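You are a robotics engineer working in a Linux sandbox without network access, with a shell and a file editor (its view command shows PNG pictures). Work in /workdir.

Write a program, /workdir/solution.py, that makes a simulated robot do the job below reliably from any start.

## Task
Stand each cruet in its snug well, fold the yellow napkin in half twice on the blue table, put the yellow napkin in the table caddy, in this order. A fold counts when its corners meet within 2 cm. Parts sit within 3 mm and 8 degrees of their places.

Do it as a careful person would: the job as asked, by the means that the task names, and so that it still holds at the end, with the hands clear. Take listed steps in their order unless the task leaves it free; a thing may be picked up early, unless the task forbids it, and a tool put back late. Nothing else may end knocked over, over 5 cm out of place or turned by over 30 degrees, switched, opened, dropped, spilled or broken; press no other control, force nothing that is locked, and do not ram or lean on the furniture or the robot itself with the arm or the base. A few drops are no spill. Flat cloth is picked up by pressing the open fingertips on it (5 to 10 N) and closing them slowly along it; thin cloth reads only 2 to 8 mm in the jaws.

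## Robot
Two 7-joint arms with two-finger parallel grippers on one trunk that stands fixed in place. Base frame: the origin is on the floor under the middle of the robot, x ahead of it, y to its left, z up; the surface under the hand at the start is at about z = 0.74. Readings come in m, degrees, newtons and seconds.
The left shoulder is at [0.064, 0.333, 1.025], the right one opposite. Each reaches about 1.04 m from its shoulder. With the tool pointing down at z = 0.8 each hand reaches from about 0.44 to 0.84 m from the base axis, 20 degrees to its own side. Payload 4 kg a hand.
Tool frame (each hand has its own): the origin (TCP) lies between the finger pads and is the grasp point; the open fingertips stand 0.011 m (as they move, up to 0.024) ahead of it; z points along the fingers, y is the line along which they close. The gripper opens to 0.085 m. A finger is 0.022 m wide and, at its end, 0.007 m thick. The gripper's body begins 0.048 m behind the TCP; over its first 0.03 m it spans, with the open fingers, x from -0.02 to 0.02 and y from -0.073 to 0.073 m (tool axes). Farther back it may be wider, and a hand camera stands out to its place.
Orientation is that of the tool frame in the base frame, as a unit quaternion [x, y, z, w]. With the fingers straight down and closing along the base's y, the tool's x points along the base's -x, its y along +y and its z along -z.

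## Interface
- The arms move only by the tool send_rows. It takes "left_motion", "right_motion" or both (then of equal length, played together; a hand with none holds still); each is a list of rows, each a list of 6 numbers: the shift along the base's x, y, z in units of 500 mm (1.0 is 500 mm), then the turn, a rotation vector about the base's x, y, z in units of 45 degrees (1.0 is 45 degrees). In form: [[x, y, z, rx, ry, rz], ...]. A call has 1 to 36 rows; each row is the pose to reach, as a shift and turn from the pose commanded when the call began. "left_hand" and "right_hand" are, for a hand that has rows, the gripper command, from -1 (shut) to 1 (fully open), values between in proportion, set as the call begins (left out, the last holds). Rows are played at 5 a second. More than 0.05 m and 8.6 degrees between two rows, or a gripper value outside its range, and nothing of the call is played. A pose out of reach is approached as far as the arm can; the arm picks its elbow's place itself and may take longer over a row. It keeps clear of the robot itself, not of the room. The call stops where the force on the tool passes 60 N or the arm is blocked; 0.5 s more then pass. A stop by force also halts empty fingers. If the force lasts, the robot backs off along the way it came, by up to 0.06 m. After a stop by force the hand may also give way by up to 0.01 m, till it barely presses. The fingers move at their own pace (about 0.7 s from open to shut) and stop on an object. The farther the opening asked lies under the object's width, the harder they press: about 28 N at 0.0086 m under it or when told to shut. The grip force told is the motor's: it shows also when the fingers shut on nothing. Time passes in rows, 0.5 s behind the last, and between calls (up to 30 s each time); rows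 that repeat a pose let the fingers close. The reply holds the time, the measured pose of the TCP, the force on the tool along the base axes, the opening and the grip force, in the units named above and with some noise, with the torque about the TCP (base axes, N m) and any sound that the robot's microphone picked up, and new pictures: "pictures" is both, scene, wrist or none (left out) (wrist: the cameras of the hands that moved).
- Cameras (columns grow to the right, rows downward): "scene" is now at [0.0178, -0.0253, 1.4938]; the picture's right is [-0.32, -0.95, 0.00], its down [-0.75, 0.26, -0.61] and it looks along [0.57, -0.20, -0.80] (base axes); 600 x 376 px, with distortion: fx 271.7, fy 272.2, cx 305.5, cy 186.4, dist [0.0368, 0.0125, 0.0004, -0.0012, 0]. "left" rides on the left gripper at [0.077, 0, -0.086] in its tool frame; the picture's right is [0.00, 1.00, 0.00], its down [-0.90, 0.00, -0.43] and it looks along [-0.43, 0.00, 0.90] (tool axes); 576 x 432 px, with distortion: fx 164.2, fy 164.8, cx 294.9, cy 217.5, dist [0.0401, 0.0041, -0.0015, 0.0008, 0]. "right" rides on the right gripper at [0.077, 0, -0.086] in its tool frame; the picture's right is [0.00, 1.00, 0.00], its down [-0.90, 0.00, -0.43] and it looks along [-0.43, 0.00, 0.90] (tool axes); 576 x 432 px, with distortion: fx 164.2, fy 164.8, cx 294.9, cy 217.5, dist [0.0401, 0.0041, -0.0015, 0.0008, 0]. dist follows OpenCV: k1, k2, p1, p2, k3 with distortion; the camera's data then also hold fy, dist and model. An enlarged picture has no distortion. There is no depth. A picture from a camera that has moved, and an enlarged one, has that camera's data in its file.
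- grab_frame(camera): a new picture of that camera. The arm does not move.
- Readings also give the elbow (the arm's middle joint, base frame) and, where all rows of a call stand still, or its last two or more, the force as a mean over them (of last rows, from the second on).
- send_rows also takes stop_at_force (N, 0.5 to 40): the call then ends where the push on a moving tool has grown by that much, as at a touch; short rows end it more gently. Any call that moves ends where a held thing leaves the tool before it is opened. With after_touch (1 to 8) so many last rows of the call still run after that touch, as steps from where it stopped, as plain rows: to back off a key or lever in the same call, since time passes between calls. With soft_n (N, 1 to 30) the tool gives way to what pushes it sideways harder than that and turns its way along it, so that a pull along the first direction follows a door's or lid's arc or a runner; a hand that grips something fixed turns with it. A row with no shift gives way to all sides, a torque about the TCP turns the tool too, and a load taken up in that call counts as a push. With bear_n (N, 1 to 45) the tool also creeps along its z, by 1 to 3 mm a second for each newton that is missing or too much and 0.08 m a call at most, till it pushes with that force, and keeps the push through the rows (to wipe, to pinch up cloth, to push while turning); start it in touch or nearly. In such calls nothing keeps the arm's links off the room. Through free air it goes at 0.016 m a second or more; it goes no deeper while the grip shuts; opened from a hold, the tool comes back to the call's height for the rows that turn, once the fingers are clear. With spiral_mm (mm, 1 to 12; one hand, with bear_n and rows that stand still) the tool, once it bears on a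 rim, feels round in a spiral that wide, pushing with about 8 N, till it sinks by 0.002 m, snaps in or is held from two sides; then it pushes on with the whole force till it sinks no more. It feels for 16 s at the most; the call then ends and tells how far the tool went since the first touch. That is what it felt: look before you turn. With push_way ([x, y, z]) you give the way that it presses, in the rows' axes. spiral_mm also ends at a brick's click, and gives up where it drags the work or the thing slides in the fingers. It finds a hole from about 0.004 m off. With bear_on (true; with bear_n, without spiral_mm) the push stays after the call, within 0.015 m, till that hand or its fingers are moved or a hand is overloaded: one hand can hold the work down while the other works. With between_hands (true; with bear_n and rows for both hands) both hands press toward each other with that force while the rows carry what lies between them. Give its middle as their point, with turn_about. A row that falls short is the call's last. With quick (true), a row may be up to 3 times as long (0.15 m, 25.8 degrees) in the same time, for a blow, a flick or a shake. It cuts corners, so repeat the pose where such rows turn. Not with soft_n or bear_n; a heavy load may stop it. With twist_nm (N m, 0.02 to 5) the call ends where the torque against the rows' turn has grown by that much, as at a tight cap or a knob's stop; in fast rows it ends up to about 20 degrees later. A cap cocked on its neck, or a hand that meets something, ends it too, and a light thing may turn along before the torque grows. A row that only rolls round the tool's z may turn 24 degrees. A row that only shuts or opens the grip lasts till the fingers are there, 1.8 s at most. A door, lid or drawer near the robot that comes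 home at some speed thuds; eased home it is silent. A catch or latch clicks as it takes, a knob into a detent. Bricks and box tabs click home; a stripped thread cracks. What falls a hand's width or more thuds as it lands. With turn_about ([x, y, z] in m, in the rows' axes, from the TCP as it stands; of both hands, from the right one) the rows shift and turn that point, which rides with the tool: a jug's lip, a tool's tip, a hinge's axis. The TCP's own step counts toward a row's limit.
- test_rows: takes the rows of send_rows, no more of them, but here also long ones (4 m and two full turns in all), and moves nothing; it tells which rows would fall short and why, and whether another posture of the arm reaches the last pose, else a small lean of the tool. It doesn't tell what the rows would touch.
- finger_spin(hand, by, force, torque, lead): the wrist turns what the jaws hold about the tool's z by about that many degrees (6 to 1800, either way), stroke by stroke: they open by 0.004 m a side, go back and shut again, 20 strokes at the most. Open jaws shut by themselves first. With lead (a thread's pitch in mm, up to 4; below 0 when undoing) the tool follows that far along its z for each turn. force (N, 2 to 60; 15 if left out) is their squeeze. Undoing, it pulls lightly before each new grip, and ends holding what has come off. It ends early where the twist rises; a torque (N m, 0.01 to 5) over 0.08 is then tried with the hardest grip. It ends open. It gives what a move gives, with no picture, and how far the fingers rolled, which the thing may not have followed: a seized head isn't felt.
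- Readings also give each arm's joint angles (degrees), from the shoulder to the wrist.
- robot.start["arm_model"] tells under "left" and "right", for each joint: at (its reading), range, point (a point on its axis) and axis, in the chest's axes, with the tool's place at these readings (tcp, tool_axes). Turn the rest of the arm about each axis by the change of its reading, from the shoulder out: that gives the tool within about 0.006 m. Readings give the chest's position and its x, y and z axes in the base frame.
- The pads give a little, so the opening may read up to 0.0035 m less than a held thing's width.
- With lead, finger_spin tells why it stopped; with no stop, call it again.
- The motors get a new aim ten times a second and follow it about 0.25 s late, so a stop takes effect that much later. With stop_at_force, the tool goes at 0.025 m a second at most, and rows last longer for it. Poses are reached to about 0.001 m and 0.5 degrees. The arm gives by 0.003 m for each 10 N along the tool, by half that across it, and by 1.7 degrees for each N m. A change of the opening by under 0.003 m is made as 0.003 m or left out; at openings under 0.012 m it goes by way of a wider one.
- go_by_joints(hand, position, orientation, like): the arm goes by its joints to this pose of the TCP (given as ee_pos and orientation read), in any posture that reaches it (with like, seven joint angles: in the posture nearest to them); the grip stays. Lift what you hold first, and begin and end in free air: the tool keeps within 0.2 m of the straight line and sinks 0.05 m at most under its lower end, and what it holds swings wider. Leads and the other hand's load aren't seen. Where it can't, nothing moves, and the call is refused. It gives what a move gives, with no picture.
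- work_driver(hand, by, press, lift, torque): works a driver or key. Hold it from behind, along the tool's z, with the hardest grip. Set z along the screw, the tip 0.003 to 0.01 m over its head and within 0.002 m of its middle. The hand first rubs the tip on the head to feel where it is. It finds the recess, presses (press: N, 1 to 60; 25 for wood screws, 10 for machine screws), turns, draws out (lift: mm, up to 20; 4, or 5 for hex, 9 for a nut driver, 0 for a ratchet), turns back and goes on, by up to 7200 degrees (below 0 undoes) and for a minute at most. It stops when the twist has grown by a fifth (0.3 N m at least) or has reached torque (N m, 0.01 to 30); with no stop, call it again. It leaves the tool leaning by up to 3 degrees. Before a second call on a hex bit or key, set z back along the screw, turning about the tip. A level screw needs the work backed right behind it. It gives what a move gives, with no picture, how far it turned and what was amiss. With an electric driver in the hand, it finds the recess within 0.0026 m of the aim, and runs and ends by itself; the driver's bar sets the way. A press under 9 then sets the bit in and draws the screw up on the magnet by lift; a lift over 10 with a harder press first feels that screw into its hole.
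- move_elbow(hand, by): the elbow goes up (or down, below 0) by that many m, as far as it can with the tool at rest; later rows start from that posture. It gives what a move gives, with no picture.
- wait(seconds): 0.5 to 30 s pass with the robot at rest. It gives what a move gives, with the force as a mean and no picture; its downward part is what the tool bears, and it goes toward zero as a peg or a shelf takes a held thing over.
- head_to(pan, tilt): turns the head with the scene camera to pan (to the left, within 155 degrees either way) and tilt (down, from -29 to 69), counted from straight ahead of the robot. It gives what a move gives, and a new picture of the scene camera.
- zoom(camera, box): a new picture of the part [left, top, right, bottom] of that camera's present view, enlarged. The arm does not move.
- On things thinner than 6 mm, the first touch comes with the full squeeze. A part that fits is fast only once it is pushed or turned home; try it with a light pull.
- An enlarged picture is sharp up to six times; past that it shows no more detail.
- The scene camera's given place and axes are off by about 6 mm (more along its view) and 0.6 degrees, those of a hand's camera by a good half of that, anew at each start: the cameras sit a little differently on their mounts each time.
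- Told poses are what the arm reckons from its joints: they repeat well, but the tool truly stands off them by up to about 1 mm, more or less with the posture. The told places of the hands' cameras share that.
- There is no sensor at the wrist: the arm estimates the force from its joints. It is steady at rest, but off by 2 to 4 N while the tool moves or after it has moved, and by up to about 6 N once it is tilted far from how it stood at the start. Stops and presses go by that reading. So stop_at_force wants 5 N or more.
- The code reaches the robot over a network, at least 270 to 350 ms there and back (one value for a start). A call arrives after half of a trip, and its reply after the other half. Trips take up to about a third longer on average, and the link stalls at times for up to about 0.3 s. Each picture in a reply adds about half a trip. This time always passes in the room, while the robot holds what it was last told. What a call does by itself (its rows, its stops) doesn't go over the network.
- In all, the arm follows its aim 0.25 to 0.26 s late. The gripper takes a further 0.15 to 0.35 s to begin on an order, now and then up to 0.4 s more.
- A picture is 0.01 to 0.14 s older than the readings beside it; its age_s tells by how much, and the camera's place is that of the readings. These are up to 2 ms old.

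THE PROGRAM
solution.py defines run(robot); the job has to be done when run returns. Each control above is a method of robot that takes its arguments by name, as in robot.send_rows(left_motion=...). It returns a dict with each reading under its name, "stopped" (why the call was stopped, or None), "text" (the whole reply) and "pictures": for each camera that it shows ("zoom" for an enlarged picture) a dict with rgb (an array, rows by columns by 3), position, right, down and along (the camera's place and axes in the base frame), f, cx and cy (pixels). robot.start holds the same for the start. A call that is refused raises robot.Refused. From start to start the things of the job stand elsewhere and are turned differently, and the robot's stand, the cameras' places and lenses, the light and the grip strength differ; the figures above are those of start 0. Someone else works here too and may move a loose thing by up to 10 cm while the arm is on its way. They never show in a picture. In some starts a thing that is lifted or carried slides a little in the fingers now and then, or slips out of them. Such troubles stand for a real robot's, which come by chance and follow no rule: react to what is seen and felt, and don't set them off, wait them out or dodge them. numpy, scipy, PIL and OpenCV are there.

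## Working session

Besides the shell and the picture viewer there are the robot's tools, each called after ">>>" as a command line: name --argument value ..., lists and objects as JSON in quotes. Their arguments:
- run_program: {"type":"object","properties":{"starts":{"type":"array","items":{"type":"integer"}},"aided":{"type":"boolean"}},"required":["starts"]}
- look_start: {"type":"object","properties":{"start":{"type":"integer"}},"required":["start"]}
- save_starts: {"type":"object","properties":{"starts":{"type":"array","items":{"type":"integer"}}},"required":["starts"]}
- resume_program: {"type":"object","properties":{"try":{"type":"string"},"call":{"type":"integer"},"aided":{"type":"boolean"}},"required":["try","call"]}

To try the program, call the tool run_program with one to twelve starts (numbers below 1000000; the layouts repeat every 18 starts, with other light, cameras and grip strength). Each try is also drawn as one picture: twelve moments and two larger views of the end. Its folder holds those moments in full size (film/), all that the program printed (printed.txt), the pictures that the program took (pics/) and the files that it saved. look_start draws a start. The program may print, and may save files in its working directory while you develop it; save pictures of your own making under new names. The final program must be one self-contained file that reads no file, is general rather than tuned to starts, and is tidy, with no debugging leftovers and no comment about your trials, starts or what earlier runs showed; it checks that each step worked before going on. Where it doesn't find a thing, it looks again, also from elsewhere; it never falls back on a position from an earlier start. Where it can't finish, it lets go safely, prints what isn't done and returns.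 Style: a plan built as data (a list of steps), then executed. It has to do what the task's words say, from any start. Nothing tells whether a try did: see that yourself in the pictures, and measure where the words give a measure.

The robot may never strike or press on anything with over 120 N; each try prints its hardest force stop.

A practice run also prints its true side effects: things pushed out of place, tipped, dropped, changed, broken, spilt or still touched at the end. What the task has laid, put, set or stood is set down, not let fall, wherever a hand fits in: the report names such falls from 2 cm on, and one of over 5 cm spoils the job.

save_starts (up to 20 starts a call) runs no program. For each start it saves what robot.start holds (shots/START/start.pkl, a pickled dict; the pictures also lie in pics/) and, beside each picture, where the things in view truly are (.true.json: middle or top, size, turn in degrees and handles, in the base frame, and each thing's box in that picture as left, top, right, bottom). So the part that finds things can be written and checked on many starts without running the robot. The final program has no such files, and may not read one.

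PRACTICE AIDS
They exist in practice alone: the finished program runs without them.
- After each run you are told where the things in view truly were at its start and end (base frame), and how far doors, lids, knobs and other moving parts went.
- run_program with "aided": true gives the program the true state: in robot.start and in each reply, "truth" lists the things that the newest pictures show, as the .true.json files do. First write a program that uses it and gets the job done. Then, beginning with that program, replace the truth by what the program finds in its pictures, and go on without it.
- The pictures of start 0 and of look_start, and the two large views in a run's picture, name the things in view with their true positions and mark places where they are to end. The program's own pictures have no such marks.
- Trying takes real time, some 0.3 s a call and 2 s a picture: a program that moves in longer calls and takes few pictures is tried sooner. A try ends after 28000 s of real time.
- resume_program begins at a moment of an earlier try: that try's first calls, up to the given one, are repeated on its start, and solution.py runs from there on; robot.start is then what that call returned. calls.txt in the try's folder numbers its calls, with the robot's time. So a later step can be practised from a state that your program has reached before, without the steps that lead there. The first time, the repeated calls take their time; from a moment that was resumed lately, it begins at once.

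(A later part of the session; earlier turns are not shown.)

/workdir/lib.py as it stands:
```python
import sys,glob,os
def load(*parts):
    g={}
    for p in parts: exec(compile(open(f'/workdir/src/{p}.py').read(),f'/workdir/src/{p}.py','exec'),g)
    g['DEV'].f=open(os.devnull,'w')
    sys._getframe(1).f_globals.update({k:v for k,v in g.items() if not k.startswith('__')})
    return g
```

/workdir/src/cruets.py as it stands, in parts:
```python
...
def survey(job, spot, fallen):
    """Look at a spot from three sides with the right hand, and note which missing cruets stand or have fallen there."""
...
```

```bash
cd /workdir && sed -n 1,250p src/cruets.py; cat t_surv.py
```

```text
# ---------------------------------------------------------------- what is known, and looking

PARKED = {"left": (np.array([0.32, 0.42, 1.10]), tool(20, 0)), "right": (np.array([0.33, -0.72, 1.08]), tool(-50, 0))}
TRAY_FLOOR = 0.746


class Job:
    """The robot and what it has found out about the table."""

    def __init__(self, robot):
        self.rig = Rig(robot)
        self.table = None
        self.caddy = None
        self.stances = {}
        self.seated = set()
        self.last_seen = None
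        self.held = None
        self.edge = None
        self.head_edge = None
        self.lane = None
        self.hold = None

    def on_table(self, point):
        """How far inside the table's outline a point lies."""
        return cv2.pointPolygonTest(self.table, (float(point[0]), float(point[1])), True)

    def missing(self):
        return [cruet for cruet in CRUETS if cruet not in self.stances]

    def standing(self, cruet):
        return Stance(self.caddy.well(cruet), UP) if cruet in self.seated else self.stances[cruet]

    def posts(self, but=None):
        """The cruets as upright cylinders: rows of x, y, radius and height of the top."""
        return np.array([post for cruet in self.stances if cruet != but
                         for post in posts_of(cruet, self.standing(cruet))]).reshape(-1, 4)


def posts_of(cruet, stance):
    corners = profile(cruet)[2:-1]
    if not stance.upright():
        return [(*(stance.foot + stance.axis * h)[:2], cruet.diameter / 2, stance.foot[2] + cruet.diameter / 2)
                for h in np.arange(0.005, cruet.height, 0.01)]
    steps = [(r, h) for low, high in zip(corners, corners[1:]) for r, h in np.linspace(low, high, 3)]
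    return [(*stance.foot[:2], r, stance.foot[2] + h) for r, h in steps]


def park(job, *hands):
    for hand in hands:
        if not job.rig.arrived(hand, PARKED[hand], 0.03):
            job.rig.swing(hand, PARKED[hand])


def view_table(job):
    """The head camera's picture of the whole table, with both arms out of the way."""
    park(job, *HANDS)
    DEV.tag = "table"  #dbg
    return job.rig.look("scene", at_height(job.table.mean(0), TABLE_Z), 0.6)


def find_table(job):
    park(job, *HANDS)
    for pan in (0, -45, 45):
        job.rig.turn_head(heading(pan) * 0.7 + UP * TABLE_Z)
        DEV.tag = "room"  #dbg
        job.table = spot_table(job.rig.look("scene", heading(pan) * 0.7 + UP * TABLE_Z, 2.0))
        if job.table is not None:
            job.rig.turn_head(at_height((job.table.min(0) + job.table.max(0)) / 2, TABLE_Z) * [0.85, 1, 1])
            outline_now = spot_table(view_table(job))
            job.table = job.table if outline_now is None else outline_now
            return
    raise Failure("no blue table is in sight")


def find_caddy(job):
    """Find the caddy roughly, with the head camera."""
    yaws = np.arange(0, 360, 3) if job.caddy is None else job.caddy.yaw + np.arange(-45, 46, 2)
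    caddy, score = spot_caddy(view_table(job), Chart(job.table.min(0) - 0.1, job.table.max(0) + 0.1, 0.003), yaws)
    DEV.log("caddy", caddy, score)  #dbg
    if score < 0.7:
        raise Failure("the caddy is not in sight")
    if job.caddy is None or norm(caddy.point(0, WELL_ROW, 0) - job.caddy.point(0, WELL_ROW, 0)) > 0.025:
        job.caddy = caddy


def view_wells(job, tilt=45, roll=180, distance=0.26):
    middle = job.caddy.point(0, WELL_ROW, CADDY_TOP)
    job.rig.swing("right", viewpoint(middle, distance, job.rig.arms["right"].bearing(middle), tilt, roll))
    DEV.tag = "wells"  #dbg
    return job.rig.look("right", middle, 0.17)


def measure_wells(job):
    """Look at the wells from four sides, for the caddy's place and the right camera's true mounting."""
    find_caddy(job)
    job.rig.camera_errors["right"] = np.zeros(6)
    views = [view_wells(job, *angles) for angles in ((45, 100, 0.28), (58, 180, 0.36), (45, 260, 0.28), (40, 180, 0.28))]
    guess, _ = spot_caddy(views[-1], Chart.around(job.caddy, 0.2, 0.002), job.caddy.yaw + np.arange(-6, 7, 1.5))
    caddy, error, share = fit_caddy(views, guess, CRUETS, True, (0.005, 0.005, 0.003, 0.002, 0.001))
    DEV.log("calibrated", caddy, error * 1000, share)  #dbg
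    if share < 0.55:
        raise Failure("the views of the wells do not agree")
    job.caddy, job.rig.camera_errors["right"] = caddy, error


def track_caddy(job, view, cruet):
    """Bring the caddy's place up to date from a close view; tells whether the cruet's well was seen."""
    for wide in (False, True):
        guess = job.caddy
        if wide:
            guess, _ = spot_caddy(view, Chart.around(guess, 0.3, 0.002), guess.yaw + np.arange(-20, 21, 1.5))
        caddy = fit_caddy([view], guess, CRUETS)[0]
        caddy, _, share = fit_caddy([view], caddy, [cruet], spans=(0.001,))
        DEV.log("track", wide, np.array(caddy) - job.caddy, share)  #dbg
        if share > 0.5:
            job.caddy = caddy
            return True
    return False


def ground_under(views, cruet, foot):
    """The height of what a cruet stands on: the blue table, or else a tray."""
    ring = at_height(foot, TABLE_Z) + heading(np.arange(0, 360, 15)) * (cruet.diameter / 2 + 0.003)
    blue = np.mean([blueness(sample(view.rgb, view.pixels(ring)[None])) > 0.05 for view in views])
    return TABLE_Z if blue > 0.25 else TRAY_FLOOR


def standing_matches(views, cruet, spot):
    """Where the views show the cruet standing, as (score, stance)."""
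    for score, stance in spot_cruet(views, cruet, Chart.around(spot, 0.23, 0.002), TABLE_Z + 0.004):
        foot = at_height(stance.foot, ground_under(views, cruet, stance.foot))
        stance, share = fit_cruet(views, cruet, Stance(foot, UP), (0.003, 0.003, 0.0002), 0.02)
        score /= cruet.clarity
        if share > 0.55 and (score > 0.82 or score > 0.68 and not wrong_colour(views, cruet, stance)):
            yield score, stance


def lying_matches(views, cruet, spot):
    """Where the views show the cruet lying on its side, as (score, stance); a cap tells the top from the foot."""
    def fit(stance):
        return fit_cruet(views, cruet, stance, (0.005, 0.005, 0.005), 8, (0.006, 0.004, 0.003, 0.002, 0.001))

    height, axes = TABLE_Z + 0.004 + cruet.diameter / 2, heading(np.arange(0, 360, 12))
    for _, stance in spot_cruet(views[1:2], cruet, Chart.around(spot, 0.23, 0.003), height, axes, 12):
        stance, share = fit(stance)
        score, reverse = match_score(views, cruet, stance) / cruet.clarity, stance.reversed(cruet.height)
        if score > 0.74 and share > 0.6 and not wrong_colour(views, cruet, stance):
            wrong_way = not cruet.necked and cap_contrast(views, cruet, reverse) > cap_contrast(views, cruet, stance)
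            yield score, fit(reverse)[0] if wrong_way else stance


def note_match(job, score, cruet, stance):
    """Take a match for the cruet's place if there is room for it there; an empty well can look like a filled one."""
    middle, posts = stance.point(cruet.height / 2), job.posts()
    in_well = stance.upright() and norm(stance.foot - job.caddy.well(cruet)) < 0.004
    expected = job.last_seen is not None and norm((job.last_seen - middle)[:2]) < 0.03
    if not (in_well and (expected or score > 0.85)):
        posts = np.vstack([posts, job.caddy.walls()])
    crowded = np.any(norm(posts[:, :2] - middle[:2]) < posts[:, 2] + cruet.diameter / 4)
    DEV.log("match", cruet.name, round(score, 2), stance, crowded, DEV.off(cruet, stance))  #dbg
    if cruet not in job.stances and not crowded and job.on_table(middle) > -0.02:
        job.stances[cruet] = stance
        if in_well:
            job.seated.add(cruet)


def survey(job, spot, fallen):
    """Look at a spot from three sides with the right hand, and note which missing cruets stand or have fallen there."""
    rig, spot = job.rig, at_height(spot, 0.77)
    views, matches = [], []
    for turn, tilt in ((-40, 28), (0, 15), (40, 28)):
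        yaw = rig.arms["right"].bearing(spot) + turn
        rig.swing("right", viewpoint(spot + heading(yaw) * 0.03, 0.36, yaw, tilt))
        DEV.tag = "survey"  #dbg
        views.append(rig.look("right", spot, 0.22))
    for cruet in job.missing():
        found = list(standing_matches(views, cruet, spot))
        if fallen and all(score < 0.9 for score, _ in found):
            found += lying_matches(views, cruet, spot)
        matches += [(score, cruet, stance) for score, stance in found]
    for match in sorted(matches, key=lambda match: -match[0]):
        note_match(job, *match)


def likely_spot(job, cruets):
    """The middle of the group of places at which the head camera sees a likeness of these cruets."""
    view, chart = view_table(job), Chart(job.table.min(0), job.table.max(0), 0.003)
    hints = np.array([stance.foot for cruet in cruets for _, stance in spot_cruet([view], cruet, chart, TABLE_Z, count=1)])
    if not len(hints):
        return at_height(job.table.mean(0), TABLE_Z)
    hints = hints[norm(hints - hints[norm(hints[:, None] - hints).sum(1).argmin()]) < 0.3]
    return (hints.min(0) + hints.max(0)) / 2


def search_spots(job):
    """Where to look for missing cruets, and whether for fallen ones: the likely places first, then all over the table."""
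    if job.last_seen is not None:
        yield job.last_seen, True
    hint = likely_spot(job, job.missing())
    yield hint, job.last_seen is not None
    low, high = job.table.min(0), job.table.max(0)
    spots = [np.array([low[0] + x, y, TABLE_Z]) for x in (0.13, 0.38) for y in np.linspace(low[1] + 0.15, high[1] - 0.15, 3)]
    for spot in sorted(spots, key=lambda spot: norm(spot - (hint if job.last_seen is None else job.last_seen))):
        yield spot, True


def find_cruets(job):
    """Find all cruets whose place is not known."""
    spots = search_spots(job)
    while job.missing():
        spot, fallen = next(spots, (None, None))
        if spot is None:
            raise Failure("not found: " + ", ".join(cruet.name for cruet in job.missing()))
        survey(job, spot, fallen)


# ---------------------------------------------------------------- choosing how to hold a cruet

GRASP_HEIGHT, FALLEN_GRASP_HEIGHT = 0.048, 0.033
PICK_PLAY, PLACE_PLAY = 0.014, 0.006
TILTS = (-33, 72)
Choice = namedtuple("Choice", "merit room pose")
Carry = namedtuple("Carry", "merit room tilt pick place")


def hand_spheres(gap):
    """The hand as spheres in the tool frame: rows of x, y, z and radius."""
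    half, tip = gap / 2, tip_reach(gap)
    links = ((0.007, 0.004, 0.004, 0.005), (0.007, 0.004, 0.014, 0.005), (0.007, 0.004, 0.024, 0.005),
             (0.005, 0.007, 0.034, 0.009), (0.009, 0.008, 0.047, 0.011), (0.004, 0.022, 0.050, 0.010))
    finger = [(side * x, half + y, tip - back, r) for x, y, back, r in links for side in (1, -1)]
    finger += [(0, half / 2 + 0.042, -0.058, 0.013), (0, 0.058, -0.08, 0.014)]
    body = [(0, 0, z, 0.04) for z in (-0.10, -0.13)] + [(0, 0, z, 0.048) for z in (-0.17, -0.21, -0.26, -0.31)]
    camera = [(0.08, y, -0.10, 0.03) for y in (-0.02, 0, 0.02)]
    return np.array(finger + [(x, -y, z, r) for x, y, z, r in finger] + body + camera)


def loaded_spheres(held):
    """The hand together with its cruet, which may have slid down a little."""
    radius = held.cruet.diameter / 2
    load = [(*held.stance.point(h), radius) for h in np.linspace(radius - 0.028, held.cruet.height - radius, 5)]
    return np.vstack([hand_spheres(held.cruet.diameter + PLACE_PLAY), load])


def clearance(pose, spheres, posts):
    """The least distance between spheres that ride on the tool and upright cylinders."""
    if not len(posts):
        return 1.0
# replay saved surveys through the present survey() with all cruets missing
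from lib import *
import types,time
g=load('core','dev','sight','seen','cruets')
for d in sorted(sum([glob.glob(f'runs/{p}') for p in sys.argv[1].split(',')],[])):
    fs=sorted(glob.glob(d+'/v*survey.pkl')); T={}
    for f in sorted(glob.glob(d+'/v*table.pkl'))[:2]:
        for t in load_view(f).d['truth']:
            if 'centre' in t: T[t['name']]=t
    for k in eval(sys.argv[2]):
        if 3*k+3>len(fs): continue
        views=[load_view(f) for f in fs[3*k:3*k+3]]
        for v in views:
            for t in v.d['truth']:
                if 'centre' in t: T[t['name']]=t
        job=Job.__new__(Job); it=iter(views)
        job.rig=types.SimpleNamespace(arms={'right':types.SimpleNamespace(bearing=lambda p:0)},swing=lambda *a:0,look=lambda *a:next(it))
        c=T['table caddy']; job.caddy=Caddy(*c['centre'][:2],c['yaw']); job.stances={}; job.seated=set(); job.last_seen=None
        tb=spot_table(load_view(sorted(glob.glob(d+'/v*table.pkl'))[0])); job.table=tb
        spot=views[1].on_plane(np.array(views[1].rgb.shape[1::-1])/2,0.77); t0=time.time()
        survey(job,spot,k>0)
        print(d[5:],k,mm(spot[:2]),[(c.name,'up' if s.upright() else 'LIE',mm([norm(s.point(c.height/2)-T[c.name+' cruet']['centre'])])[0] if c.name+' cruet' in T else None) for c,s in job.stances.items()],round(time.time()-t0),flush=True)
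```

```bash
cd /workdir && grep -h "calibrated\|^caddy" runs/038_start388/log.txt | cut -c1-220; grep -h calibrated runs/03[2-8]*/log.txt | awk '{printf "%.2f\n",$NF}' | sort | tr '\n' ' '; echo; grep -h "^match" runs/038_start382/log.txt | cut -c1-150 | head -8; grep -h "^match" runs/038_start390/log.txt | cut -c1-150 | head -8; python - <<'E'
import glob,pickle,cv2,numpy as np
fs=[sorted(glob.glob(f'runs/038_start{s}/v*survey.pkl'))[1] for s in (382,390,384)]+sorted(glob.glob('runs/038_start388/v*wells.pkl'))[1:4]
ims=[]
for f in fs:
    im=cv2.imdecode(pickle.load(open(f,'rb'))['pic']['rgb'],1); im=cv2.resize(im,(640,480),interpolation=cv2.INTER_AREA); cv2.putText(im,f[9:],(3,14),0,0.5,(0,0,255),1); ims.append(im)
cv2.imwrite('my/a.png',np.vstack([np.hstack(ims[i:i+3]) for i in (0,3)]))
E
```

```text
caddy Caddy(x=np.float64(0.6110000083446503), y=np.float64(-0.01700004768371577), yaw=267.0) 1.9736145
calibrated Caddy(x=np.float64(0.6210236071787738), y=np.float64(-0.05262782720003064), yaw=np.float64(265.8603459687934)) [  3.1173  24.3913  -6.079  -39.4106   1.3913   7.4542] 0.533724340175953
caddy Caddy(x=np.float64(0.6110000083446503), y=np.float64(-0.014000047683715766), yaw=266.0) 2.0804749
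calibrated Caddy(x=np.float64(0.620688680173599), y=np.float64(-0.05266142746178963), yaw=np.float64(265.90627054201207)) [  3.1224  24.7417  -6.2381 -39.9788   1.7485   8.2316] 0.5072886297376094
caddy Caddy(x=np.float64(0.6110000083446503), y=np.float64(-0.014000047683715766), yaw=266.0) 2.0811362
calibrated Caddy(x=np.float64(0.6210852197571499), y=np.float64(-0.05238046434425258), yaw=np.float64(265.7847098729124)) [  2.2248  24.5616  -6.021  -40.4223  -0.4374   6.7442] 0.521865889212828
0.49 0.51 0.52 0.53 0.67 0.68 0.70 0.84 0.86 0.86 0.87 0.87 0.88 0.88 0.88 0.89 0.89 0.89 0.89 0.90 0.90 0.90 0.91 0.91 0.91 0.91 0.91 0.91 0.92 0.92 0.92 0.92 0.92 0.92 0.92 0.92 0.92 0.92 0.92 0.93 0.93 0.93 0.93 0.93 0.93 0.93 0.93 0.93 0.93 0.93 0.94 0.94 0.94 0.94 0.94 0.94 0.94 0.94 0.94 0.95 0.95 0.95 0.96 0.97 0.97 0.97 0.98 0.98 0.98 0.99 0.99 0.99 0.99 
match pepper 1.17 Stance(foot=array([ 0.6989, -0.6485,  0.7463]), axis=array([-0.    ,  0.0001,  1.    ])) False err [-1.1 -1.5  0.3]
match mustard 1.01 Stance(foot=array([ 0.6007, -0.5783,  0.7463]), axis=array([-0.0001, -0.    ,  1.    ])) False err [-0.3 -0.3  0.3]
match oil 1.0 Stance(foot=array([ 0.7079, -0.5714,  0.7457]), axis=array([-0.0003, -0.0002,  1.    ])) False err [-0.1 -1.4  0.2]
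match vinegar 0.9 Stance(foot=array([ 0.6147, -0.6549,  0.7457]), axis=array([0.0002, 0.0003, 1.    ])) False err [-1.3 -0.9  0.2]
match herb 0.87 Stance(foot=array([ 0.5061, -0.5114,  0.7403]), axis=array([-0.,  0.,  1.])) False err [0.1 0.6 0.3]
match salt 0.8 Stance(foot=array([ 0.7735, -0.7033,  0.7399]), axis=array([-0.0001, -0.0002,  1.    ])) False err [-1.5 -1.4 -0.1]
match vinegar 0.98 Stance(foot=array([ 0.6148, -0.6554,  0.7457]), axis=array([0.    , 0.0002, 1.    ])) False err [-1.2 -1.4  0.2]
match vinegar 0.82 Stance(foot=array([ 0.6146, -0.6527,  0.746 ]), axis=array([ 0.0003, -0.    ,  1.    ])) False err [-1.4  1.3  0.5]
match mustard 0.99 Stance(foot=array([ 0.557 , -0.5913,  0.7465]), axis=array([ 0.0001, -0.0002,  1.    ])) False err [0.  2.7 0.5]
match salt 0.96 Stance(foot=array([ 0.6634, -0.6766,  0.7467]), axis=array([-0.0001, -0.    ,  1.    ])) False err [-0.6  1.4  0.7]
match oil 0.93 Stance(foot=array([ 0.7143, -0.5819,  0.7456]), axis=array([-0.0003, -0.0003,  1.    ])) False err [0.3 1.1 0.1]
match vinegar 0.87 Stance(foot=array([ 0.7222, -0.6618,  0.7453]), axis=array([-0.0001,  0.0004,  1.    ])) False err [-0.8  1.2 -0.2]
match pepper 0.84 Stance(foot=array([ 0.4847, -0.6402,  0.7403]), axis=array([ 0., -0.,  1.])) False err [-0.3  2.8  0.3]
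match herb 0.83 Stance(foot=array([ 0.5668, -0.5928,  0.7459]), axis=array([-0.,  0.,  1.])) False err [-30.2  93.2  -0.1]
match herb 0.81 Stance(foot=array([ 0.596 , -0.684 ,  0.7461]), axis=array([0.0001, 0.0001, 1.    ])) False err [-1.   2.   0.1]
match mustard 0.98 Stance(foot=array([ 0.5573, -0.5918,  0.7466]), axis=array([ 0.0001, -0.0001,  1.    ])) False err [0.3 2.2 0.6]
```

View /workdir/my/a.png

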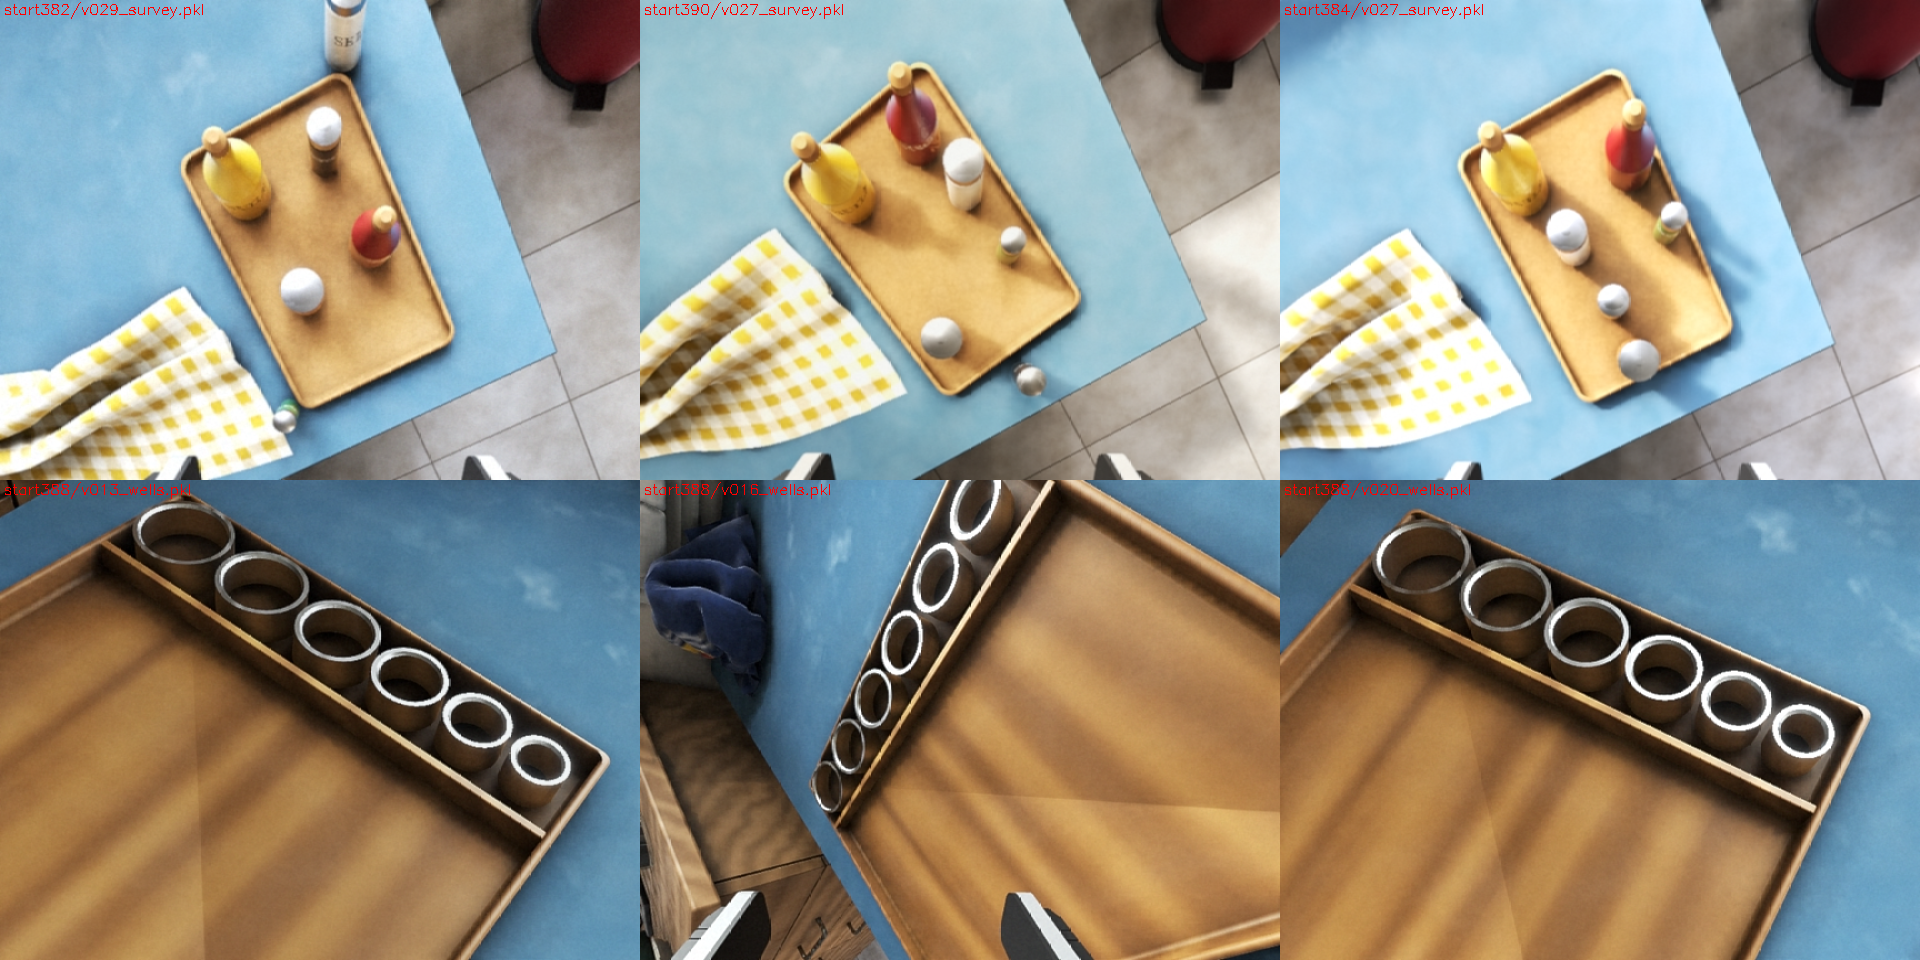

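```bash
cd /workdir; wc -l src/*.py; cat src/core.py
```

```text
    89 src/cl.py
    22 src/cl2.py
    90 src/cl3.py
    40 src/cl4.py
   458 src/cloth.py
   262 src/cloth_v1.py
   428 src/cloth_v2.py
   449 src/cloth_v3.py
   318 src/core.py
   566 src/cruets.py
   390 src/cruets_v1.py
    68 src/dev.py
    67 src/main.py
    10 src/main0.py
   158 src/seen.py
   339 src/sight.py
   123 src/x1.py
    23 src/x10.py
    14 src/x11.py
    41 src/x12.py
     5 src/x13.py
    12 src/x14.py
     4 src/x15.py
    51 src/x2.py
    29 src/x3.py
    13 src/x4.py
    39 src/x5.py
    48 src/x6.py
     6 src/x7.py
    20 src/x8.py
    37 src/x9.py
  4219 total
"""Stand six cruets in their wells, fold the napkin in half twice and lay it in the caddy.

Lengths are in metres and angles in degrees, in the robot's base frame. A pose is a pair of a
position and a rotation. The plan is a list of steps, built in `build_plan` and worked off in `run`.
"""
from collections import namedtuple
from itertools import product

import cv2
import numpy as np
from scipy import ndimage
from scipy.optimize import least_squares
from scipy.spatial.transform import Rotation

TABLE_Z = 0.74
UP = np.array([0.0, 0.0, 1.0])
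HANDS = ("left", "right")
FULL_GAP = 0.085
WRIST_TO_TCP = 0.3095
WRIST_REACH = 0.70
HAND_CAMERA = np.array([0.077, 0.0, -0.086])
FREE_Z = 0.93


class Failure(Exception):
    """A step did not work; the message tells what was seen or felt."""


# ---------------------------------------------------------------- geometry

def heading(angle):
    """Level unit vector (or vectors) at `angle` from the base's x axis."""
    a = np.radians(angle)
    return np.stack([np.cos(a), np.sin(a), np.zeros_like(a)], -1)


def angle_of(v):
    return float(np.degrees(np.arctan2(v[1], v[0])))


def wrap(angle):
    return (angle + 180.0) % 360.0 - 180.0


def norm(v):
    return np.linalg.norm(v, axis=-1)


def unit(v):
    return v / np.maximum(norm(v), 1e-12)[..., None]


def at_height(p, z):
    return np.array([p[0], p[1], z], float)


def tool(yaw, tilt, roll=180.0):
    """Fingers down, leaning by `tilt` toward `yaw`; with roll 180 the camera leads."""
    return Rotation.from_euler("ZYZ", [yaw, 180.0 - tilt, roll], degrees=True)


def yaw_of(turn):
    return angle_of(turn.apply([1, 0, 0]))


def tilt_of(axis):
    """The tool's tilt at which a direction, given in tool axes, points straight up."""
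    return angle_of((-axis[2], axis[0]))


def raised(pose, z):
    """The pose, lifted to height z if it is lower."""
    return at_height(pose[0], max(z, pose[0][2])), pose[1]


def viewpoint(target, distance, yaw, tilt, roll=180.0):
    """The pose in which a hand's camera sees `target` well clear of the fingers."""
    turn = tool(yaw, tilt, roll)
    return target - turn.apply(HAND_CAMERA + UP * distance), turn


def tip_reach(gap):
    """How far the fingertips stand ahead of the TCP at this opening."""
    return 0.024 - 0.013 * (gap / FULL_GAP) ** 2


# ---------------------------------------------------------------- pictures

class View:
    """An enlarged, distortion-free picture with its pinhole camera."""

    def __init__(self, rgb, origin, axes, focal, centre):
        self.rgb, self.origin, self.axes, self.focal, self.centre = rgb, origin, axes, focal, centre

    def corrected(self, error):
        """The same picture with the camera shifted by error[:3] and turned by error[3:]."""
        axes = Rotation.from_rotvec(error[3:]).as_matrix() @ self.axes
        return View(self.rgb, self.origin + error[:3] @ self.axes, axes, self.focal, self.centre)

    def within(self, pose):
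        """The same picture with its camera given in the frame of a pose."""
        back = pose[1].inv()
        return View(self.rgb, back.apply(self.origin - pose[0]), back.apply(self.axes), self.focal, self.centre)

    def coarse(self, point, cell):
        """The picture shrunk until a pixel is at least `cell` wide at the distance of `point`."""
        scale = min(1.0, norm(point - self.origin) / self.focal / cell)
        rgb = cv2.resize(self.rgb, None, fx=scale, fy=scale, interpolation=cv2.INTER_AREA)
        return View(rgb, self.origin, self.axes, self.focal * scale, (self.centre + 0.5) * scale - 0.5)

    def pixels(self, points):
        d = (points - self.origin) @ self.axes.T
        return self.centre + self.focal * d[..., :2] / np.maximum(d[..., 2:], 1e-3)

    def inside(self, pixels, margin=2):
        size = np.array(self.rgb.shape[1::-1])
        return np.all((pixels >= margin) & (pixels < size - margin), -1)

    def on_plane(self, pixels, z):
        """Where the rays through these pixels meet the level plane at height z."""
        x = (pixels - self.centre) / self.focal
        rays = np.concatenate([x, np.ones_like(x[..., :1])], -1) @ self.axes
        return self.origin + rays * (z - self.origin[2]) / rays[..., 2:]


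def sample(image, pixels):
    """Values of an image at a two-dimensional array of pixel places."""
    return cv2.remap(image, pixels.astype(np.float32), None, cv2.INTER_LINEAR, borderMode=cv2.BORDER_REPLICATE)


# ---------------------------------------------------------------- the robot

class Arm:
    """Kinematics of one arm, from the robot's own model of it."""

    def __init__(self, start, hand):
        model, chest = start["arm_model"][hand], np.array(start["chest position"])
        self.side = 1 if hand == "left" else -1
        self.home = np.radians(model["at"])
        self.limits = np.array(model["range"])
        self.points = np.array(model["point"]) + chest
        self.axes = unit(np.array(model["axis"]))
        self.tcp = np.array(model["tcp"]) + chest
        self.frame = Rotation.from_matrix(np.array(model["tool_axes"]).T).as_matrix()
        self.shoulder = self.points[1]

    def bearing(self, point):
        return angle_of(point - self.shoulder)

    def stretch(self, pose):
        """Distance of the wrist from the shoulder at this pose."""
        return norm(pose[0] - pose[1].apply(UP * WRIST_TO_TCP) - self.shoulder)

    def forward(self, joints):
        turn, shift, points, axes = np.eye(3), np.zeros(3), [], []
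        for point, axis, change in zip(self.points, self.axes, joints - self.home):
            points.append(turn @ point + shift)
            axes.append(turn @ axis)
            step = cv2.Rodrigues(axes[-1] * change)[0]
            turn, shift = step @ turn, step @ (shift - points[-1]) + points[-1]
        return turn @ self.tcp + shift, turn @ self.frame, np.array(points), np.array(axes)

    def swivel(self, points):
        """How far the elbow leans outward from straight above the shoulder-wrist line."""
        line = unit(points[5] - points[1])
        aside = unit(np.cross(UP, line))
        elbow = points[3] - points[1]
        return self.side * np.arctan2(elbow @ aside, elbow @ np.cross(line, aside))

    def solve(self, pose, swivel=20.0):
        """Joint angles for a pose with the elbow up, or None if there are none within the limits."""
        goal, frame, lean = pose[0], pose[1].as_matrix(), np.radians(swivel)
        toward = np.radians(self.bearing(goal - frame[:, 2] * WRIST_TO_TCP))
        joints = np.array([-self.side * toward - lean, 0.8, -lean, 1.3, lean, 0.9, 0.0])
        _, now, _, axes = self.forward(joints)
        d = now.T @ frame
        joints[6] = np.arctan2(d[1, 0] - d[0, 1], d[0, 0] + d[1, 1]) * np.sign(axes[6] @ now[:, 2])
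        for _ in range(30):
            tcp, now, points, axes = self.forward(joints)
            turn = cv2.Rodrigues(frame @ now.T)[0].ravel()
            miss = np.r_[goal - tcp, 0.3 * turn, 0.1 * (lean - self.swivel(points))]
            if np.abs(miss).max() < 5e-4:
                angles = wrap(np.degrees(joints))
                free = (angles > self.limits[:, 0] + 4) & (angles < self.limits[:, 1] - 4)
                return angles if free.all() else None
            slopes = np.vstack([np.cross(axes, tcp - points).T, 0.3 * axes.T, np.zeros(7)])
            for i in range(4):
                moved = points.copy()
                moved[i + 1:] += 1e-4 * np.cross(axes[i], points[i + 1:] - points[i])
                slopes[6, i] = 1e3 * (self.swivel(moved) - self.swivel(points))
            step = np.linalg.solve(slopes.T @ slopes + 1e-5 * np.eye(7), slopes.T @ miss)
            joints = joints + step * min(1.0, 0.4 / np.abs(step).max())
        return None


class Rig:
    """The robot with its latest readings: moves in base coordinates, and calibrated views."""

    def __init__(self, robot):
        self.robot, self.state = robot, robot.start
        self.arms = {hand: Arm(robot.start, hand) for hand in HANDS}
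        self.lenses = {name: self.view_of(picture) for name, picture in robot.start["pictures"].items()}
        self.start_poses = {hand: self.pose(hand) for hand in HANDS}
        self.camera_errors = {name: np.zeros(6) for name in self.lenses}

    @staticmethod
    def view_of(picture):
        axes = np.array([picture["right"], picture["down"], picture["along"]], float)
        return View(picture["rgb"], np.array(picture["position"], float), axes, picture["f"],
                    np.array([picture["cx"], picture["cy"]]))

    def call(self, name, **arguments):
        reply = getattr(self.robot, name)(**arguments)
        if "left_ee_pos" in reply:
            self.state = reply
        DEV.called(self, name, arguments, reply)  #dbg
        return reply

    def pose(self, hand):
        return np.array(self.state[hand + "_ee_pos"]), Rotation.from_quat(self.state[hand + "_orientation"])

    def gap(self, hand):
        return self.state[hand + "_finger_gap"]

    def follow(self, paths, step=0.04, grip=None, hold=1, **options):
        """Lead the hands together through their poses; returns why the robot stopped, if it did."""
        rows = {hand: [self.pose(hand)] for hand in paths}
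        for goals in zip(*paths.values()):
            legs = [(rows[hand][-1], p - rows[hand][-1][0], (r * rows[hand][-1][1].inv()).as_rotvec())
                    for hand, (p, r) in zip(paths, goals)]
            count = int(max(max(norm(shift) / step, np.degrees(norm(turn)) / 7) for _, shift, turn in legs)) + 1
            for hand, ((p, r), shift, turn) in zip(paths, legs):
                rows[hand] += [(p + shift * k / count, Rotation.from_rotvec(turn * k / count) * r)
                               for k in range(1, count + 1)]
        rows = {hand: poses[1:] + poses[-1:] * hold for hand, poses in rows.items()}
        for first in range(0, len(next(iter(rows.values()))), 36):
            if first and not all(self.arrived(hand, poses[first - 1], 0.01) for hand, poses in rows.items()):
                return "a hand fell short"
            arguments = dict(options)
            for hand, poses in rows.items():
                p0, r0 = self.pose(hand)
                arguments[hand + "_motion"] = [
                    np.r_[(p - p0) / 0.5, (r * r0.inv()).as_rotvec(degrees=True) / 45].tolist()
                    for p, r in poses[first:first + 36]]
                if grip is not None:
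                    arguments[hand + "_hand"] = float(np.clip(2 * grip / FULL_GAP - 1, -1, 1))
            stopped = self.call("send_rows", **arguments)["stopped"]
            if stopped:
                return stopped
        return None

    def move(self, hand, *poses, **options):
        return self.follow({hand: poses}, **options)

    def shift(self, hand, by, **options):
        p, r = self.pose(hand)
        return self.move(hand, (p + by, r), **options)

    def grip(self, hand, gap):
        return self.shift(hand, np.zeros(3), grip=gap, hold=0)

    def arrived(self, hand, pose, within=0.005):
        p, r = self.pose(hand)
        return norm(p - pose[0]) < within and np.degrees((r * pose[1].inv()).magnitude()) < 4

    def by_joints(self, hand, pose):
        """Go by the joints into a posture with the elbow up; tells whether the robot took one."""
        for swivel in (20, 0, 40, -20):
            joints = self.arms[hand].solve(pose, swivel)
            if joints is None:
                continue
            try:
                self.call("go_by_joints", hand=hand, position=pose[0].tolist(),
                          orientation=pose[1].as_quat().tolist(), like=joints.tolist())
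                return True
            except self.robot.Refused:
                DEV.log("R refused swing", swivel, str(sys.exc_info()[1])[:200])  #dbg
                continue
        return False

    def swing(self, hand, pose):
        """Rise into free air, go by the joints to above the pose, if need be in two legs, and come down."""
        if self.pose(hand)[0][2] < FREE_Z - 0.02:
            self.move(hand, raised(self.pose(hand), FREE_Z), hold=0)
        above = raised(pose, FREE_Z)
        if not self.by_joints(hand, above) and self.arms[hand].solve(above) is not None:
            self.by_joints(hand, (at_height((self.pose(hand)[0] + above[0]) / 2, 1.02), tool(yaw_of(above[1]), 25)))
            self.by_joints(hand, above)
        if not self.arrived(hand, pose):
            self.move(hand, above, pose)
        return self.arrived(hand, pose, 0.02)

    def turn_head(self, point):
        sight = point - self.lenses["scene"].origin
        tilt = float(np.degrees(np.arctan2(-sight[2], norm(sight[:2]))))
        reply = self.call("head_to", pan=angle_of(sight), tilt=min(tilt, 68.0))
        self.lenses["scene"] = self.view_of(reply["pictures"]["scene"])

    def camera(self, name):
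        """The whole view of a camera from where it is now, without a picture."""
        lens = self.lenses[name]
        if name not in HANDS:
            return lens
        (p0, r0), (p, r) = self.start_poses[name], self.pose(name)
        turn = r * r0.inv()
        return View(lens.rgb, p + turn.apply(lens.origin - p0), turn.apply(lens.axes), lens.focal, lens.centre)

    def look(self, name, point, radius):
        """An enlarged picture of what lies within `radius` of a point."""
        whole = self.camera(name)
        size = np.array(whole.rgb.shape[1::-1])
        corners = whole.pixels(point + radius * np.vstack([heading(np.arange(0, 360, 45)), UP * 0.5]))
        low, high = corners.min(0), corners.max(0)
        half = size / 2 * np.clip(((high - low) / size).max(), 1 / 6, 1)
        middle = np.clip((low + high) / 2, half, size - half)
        box = np.r_[middle - half, middle + half].round().astype(int).tolist()
        picture = self.call("zoom", camera=name, box=box)["pictures"]["zoom"]
        return self.view_of(picture).corrected(self.camera_errors[name])
```

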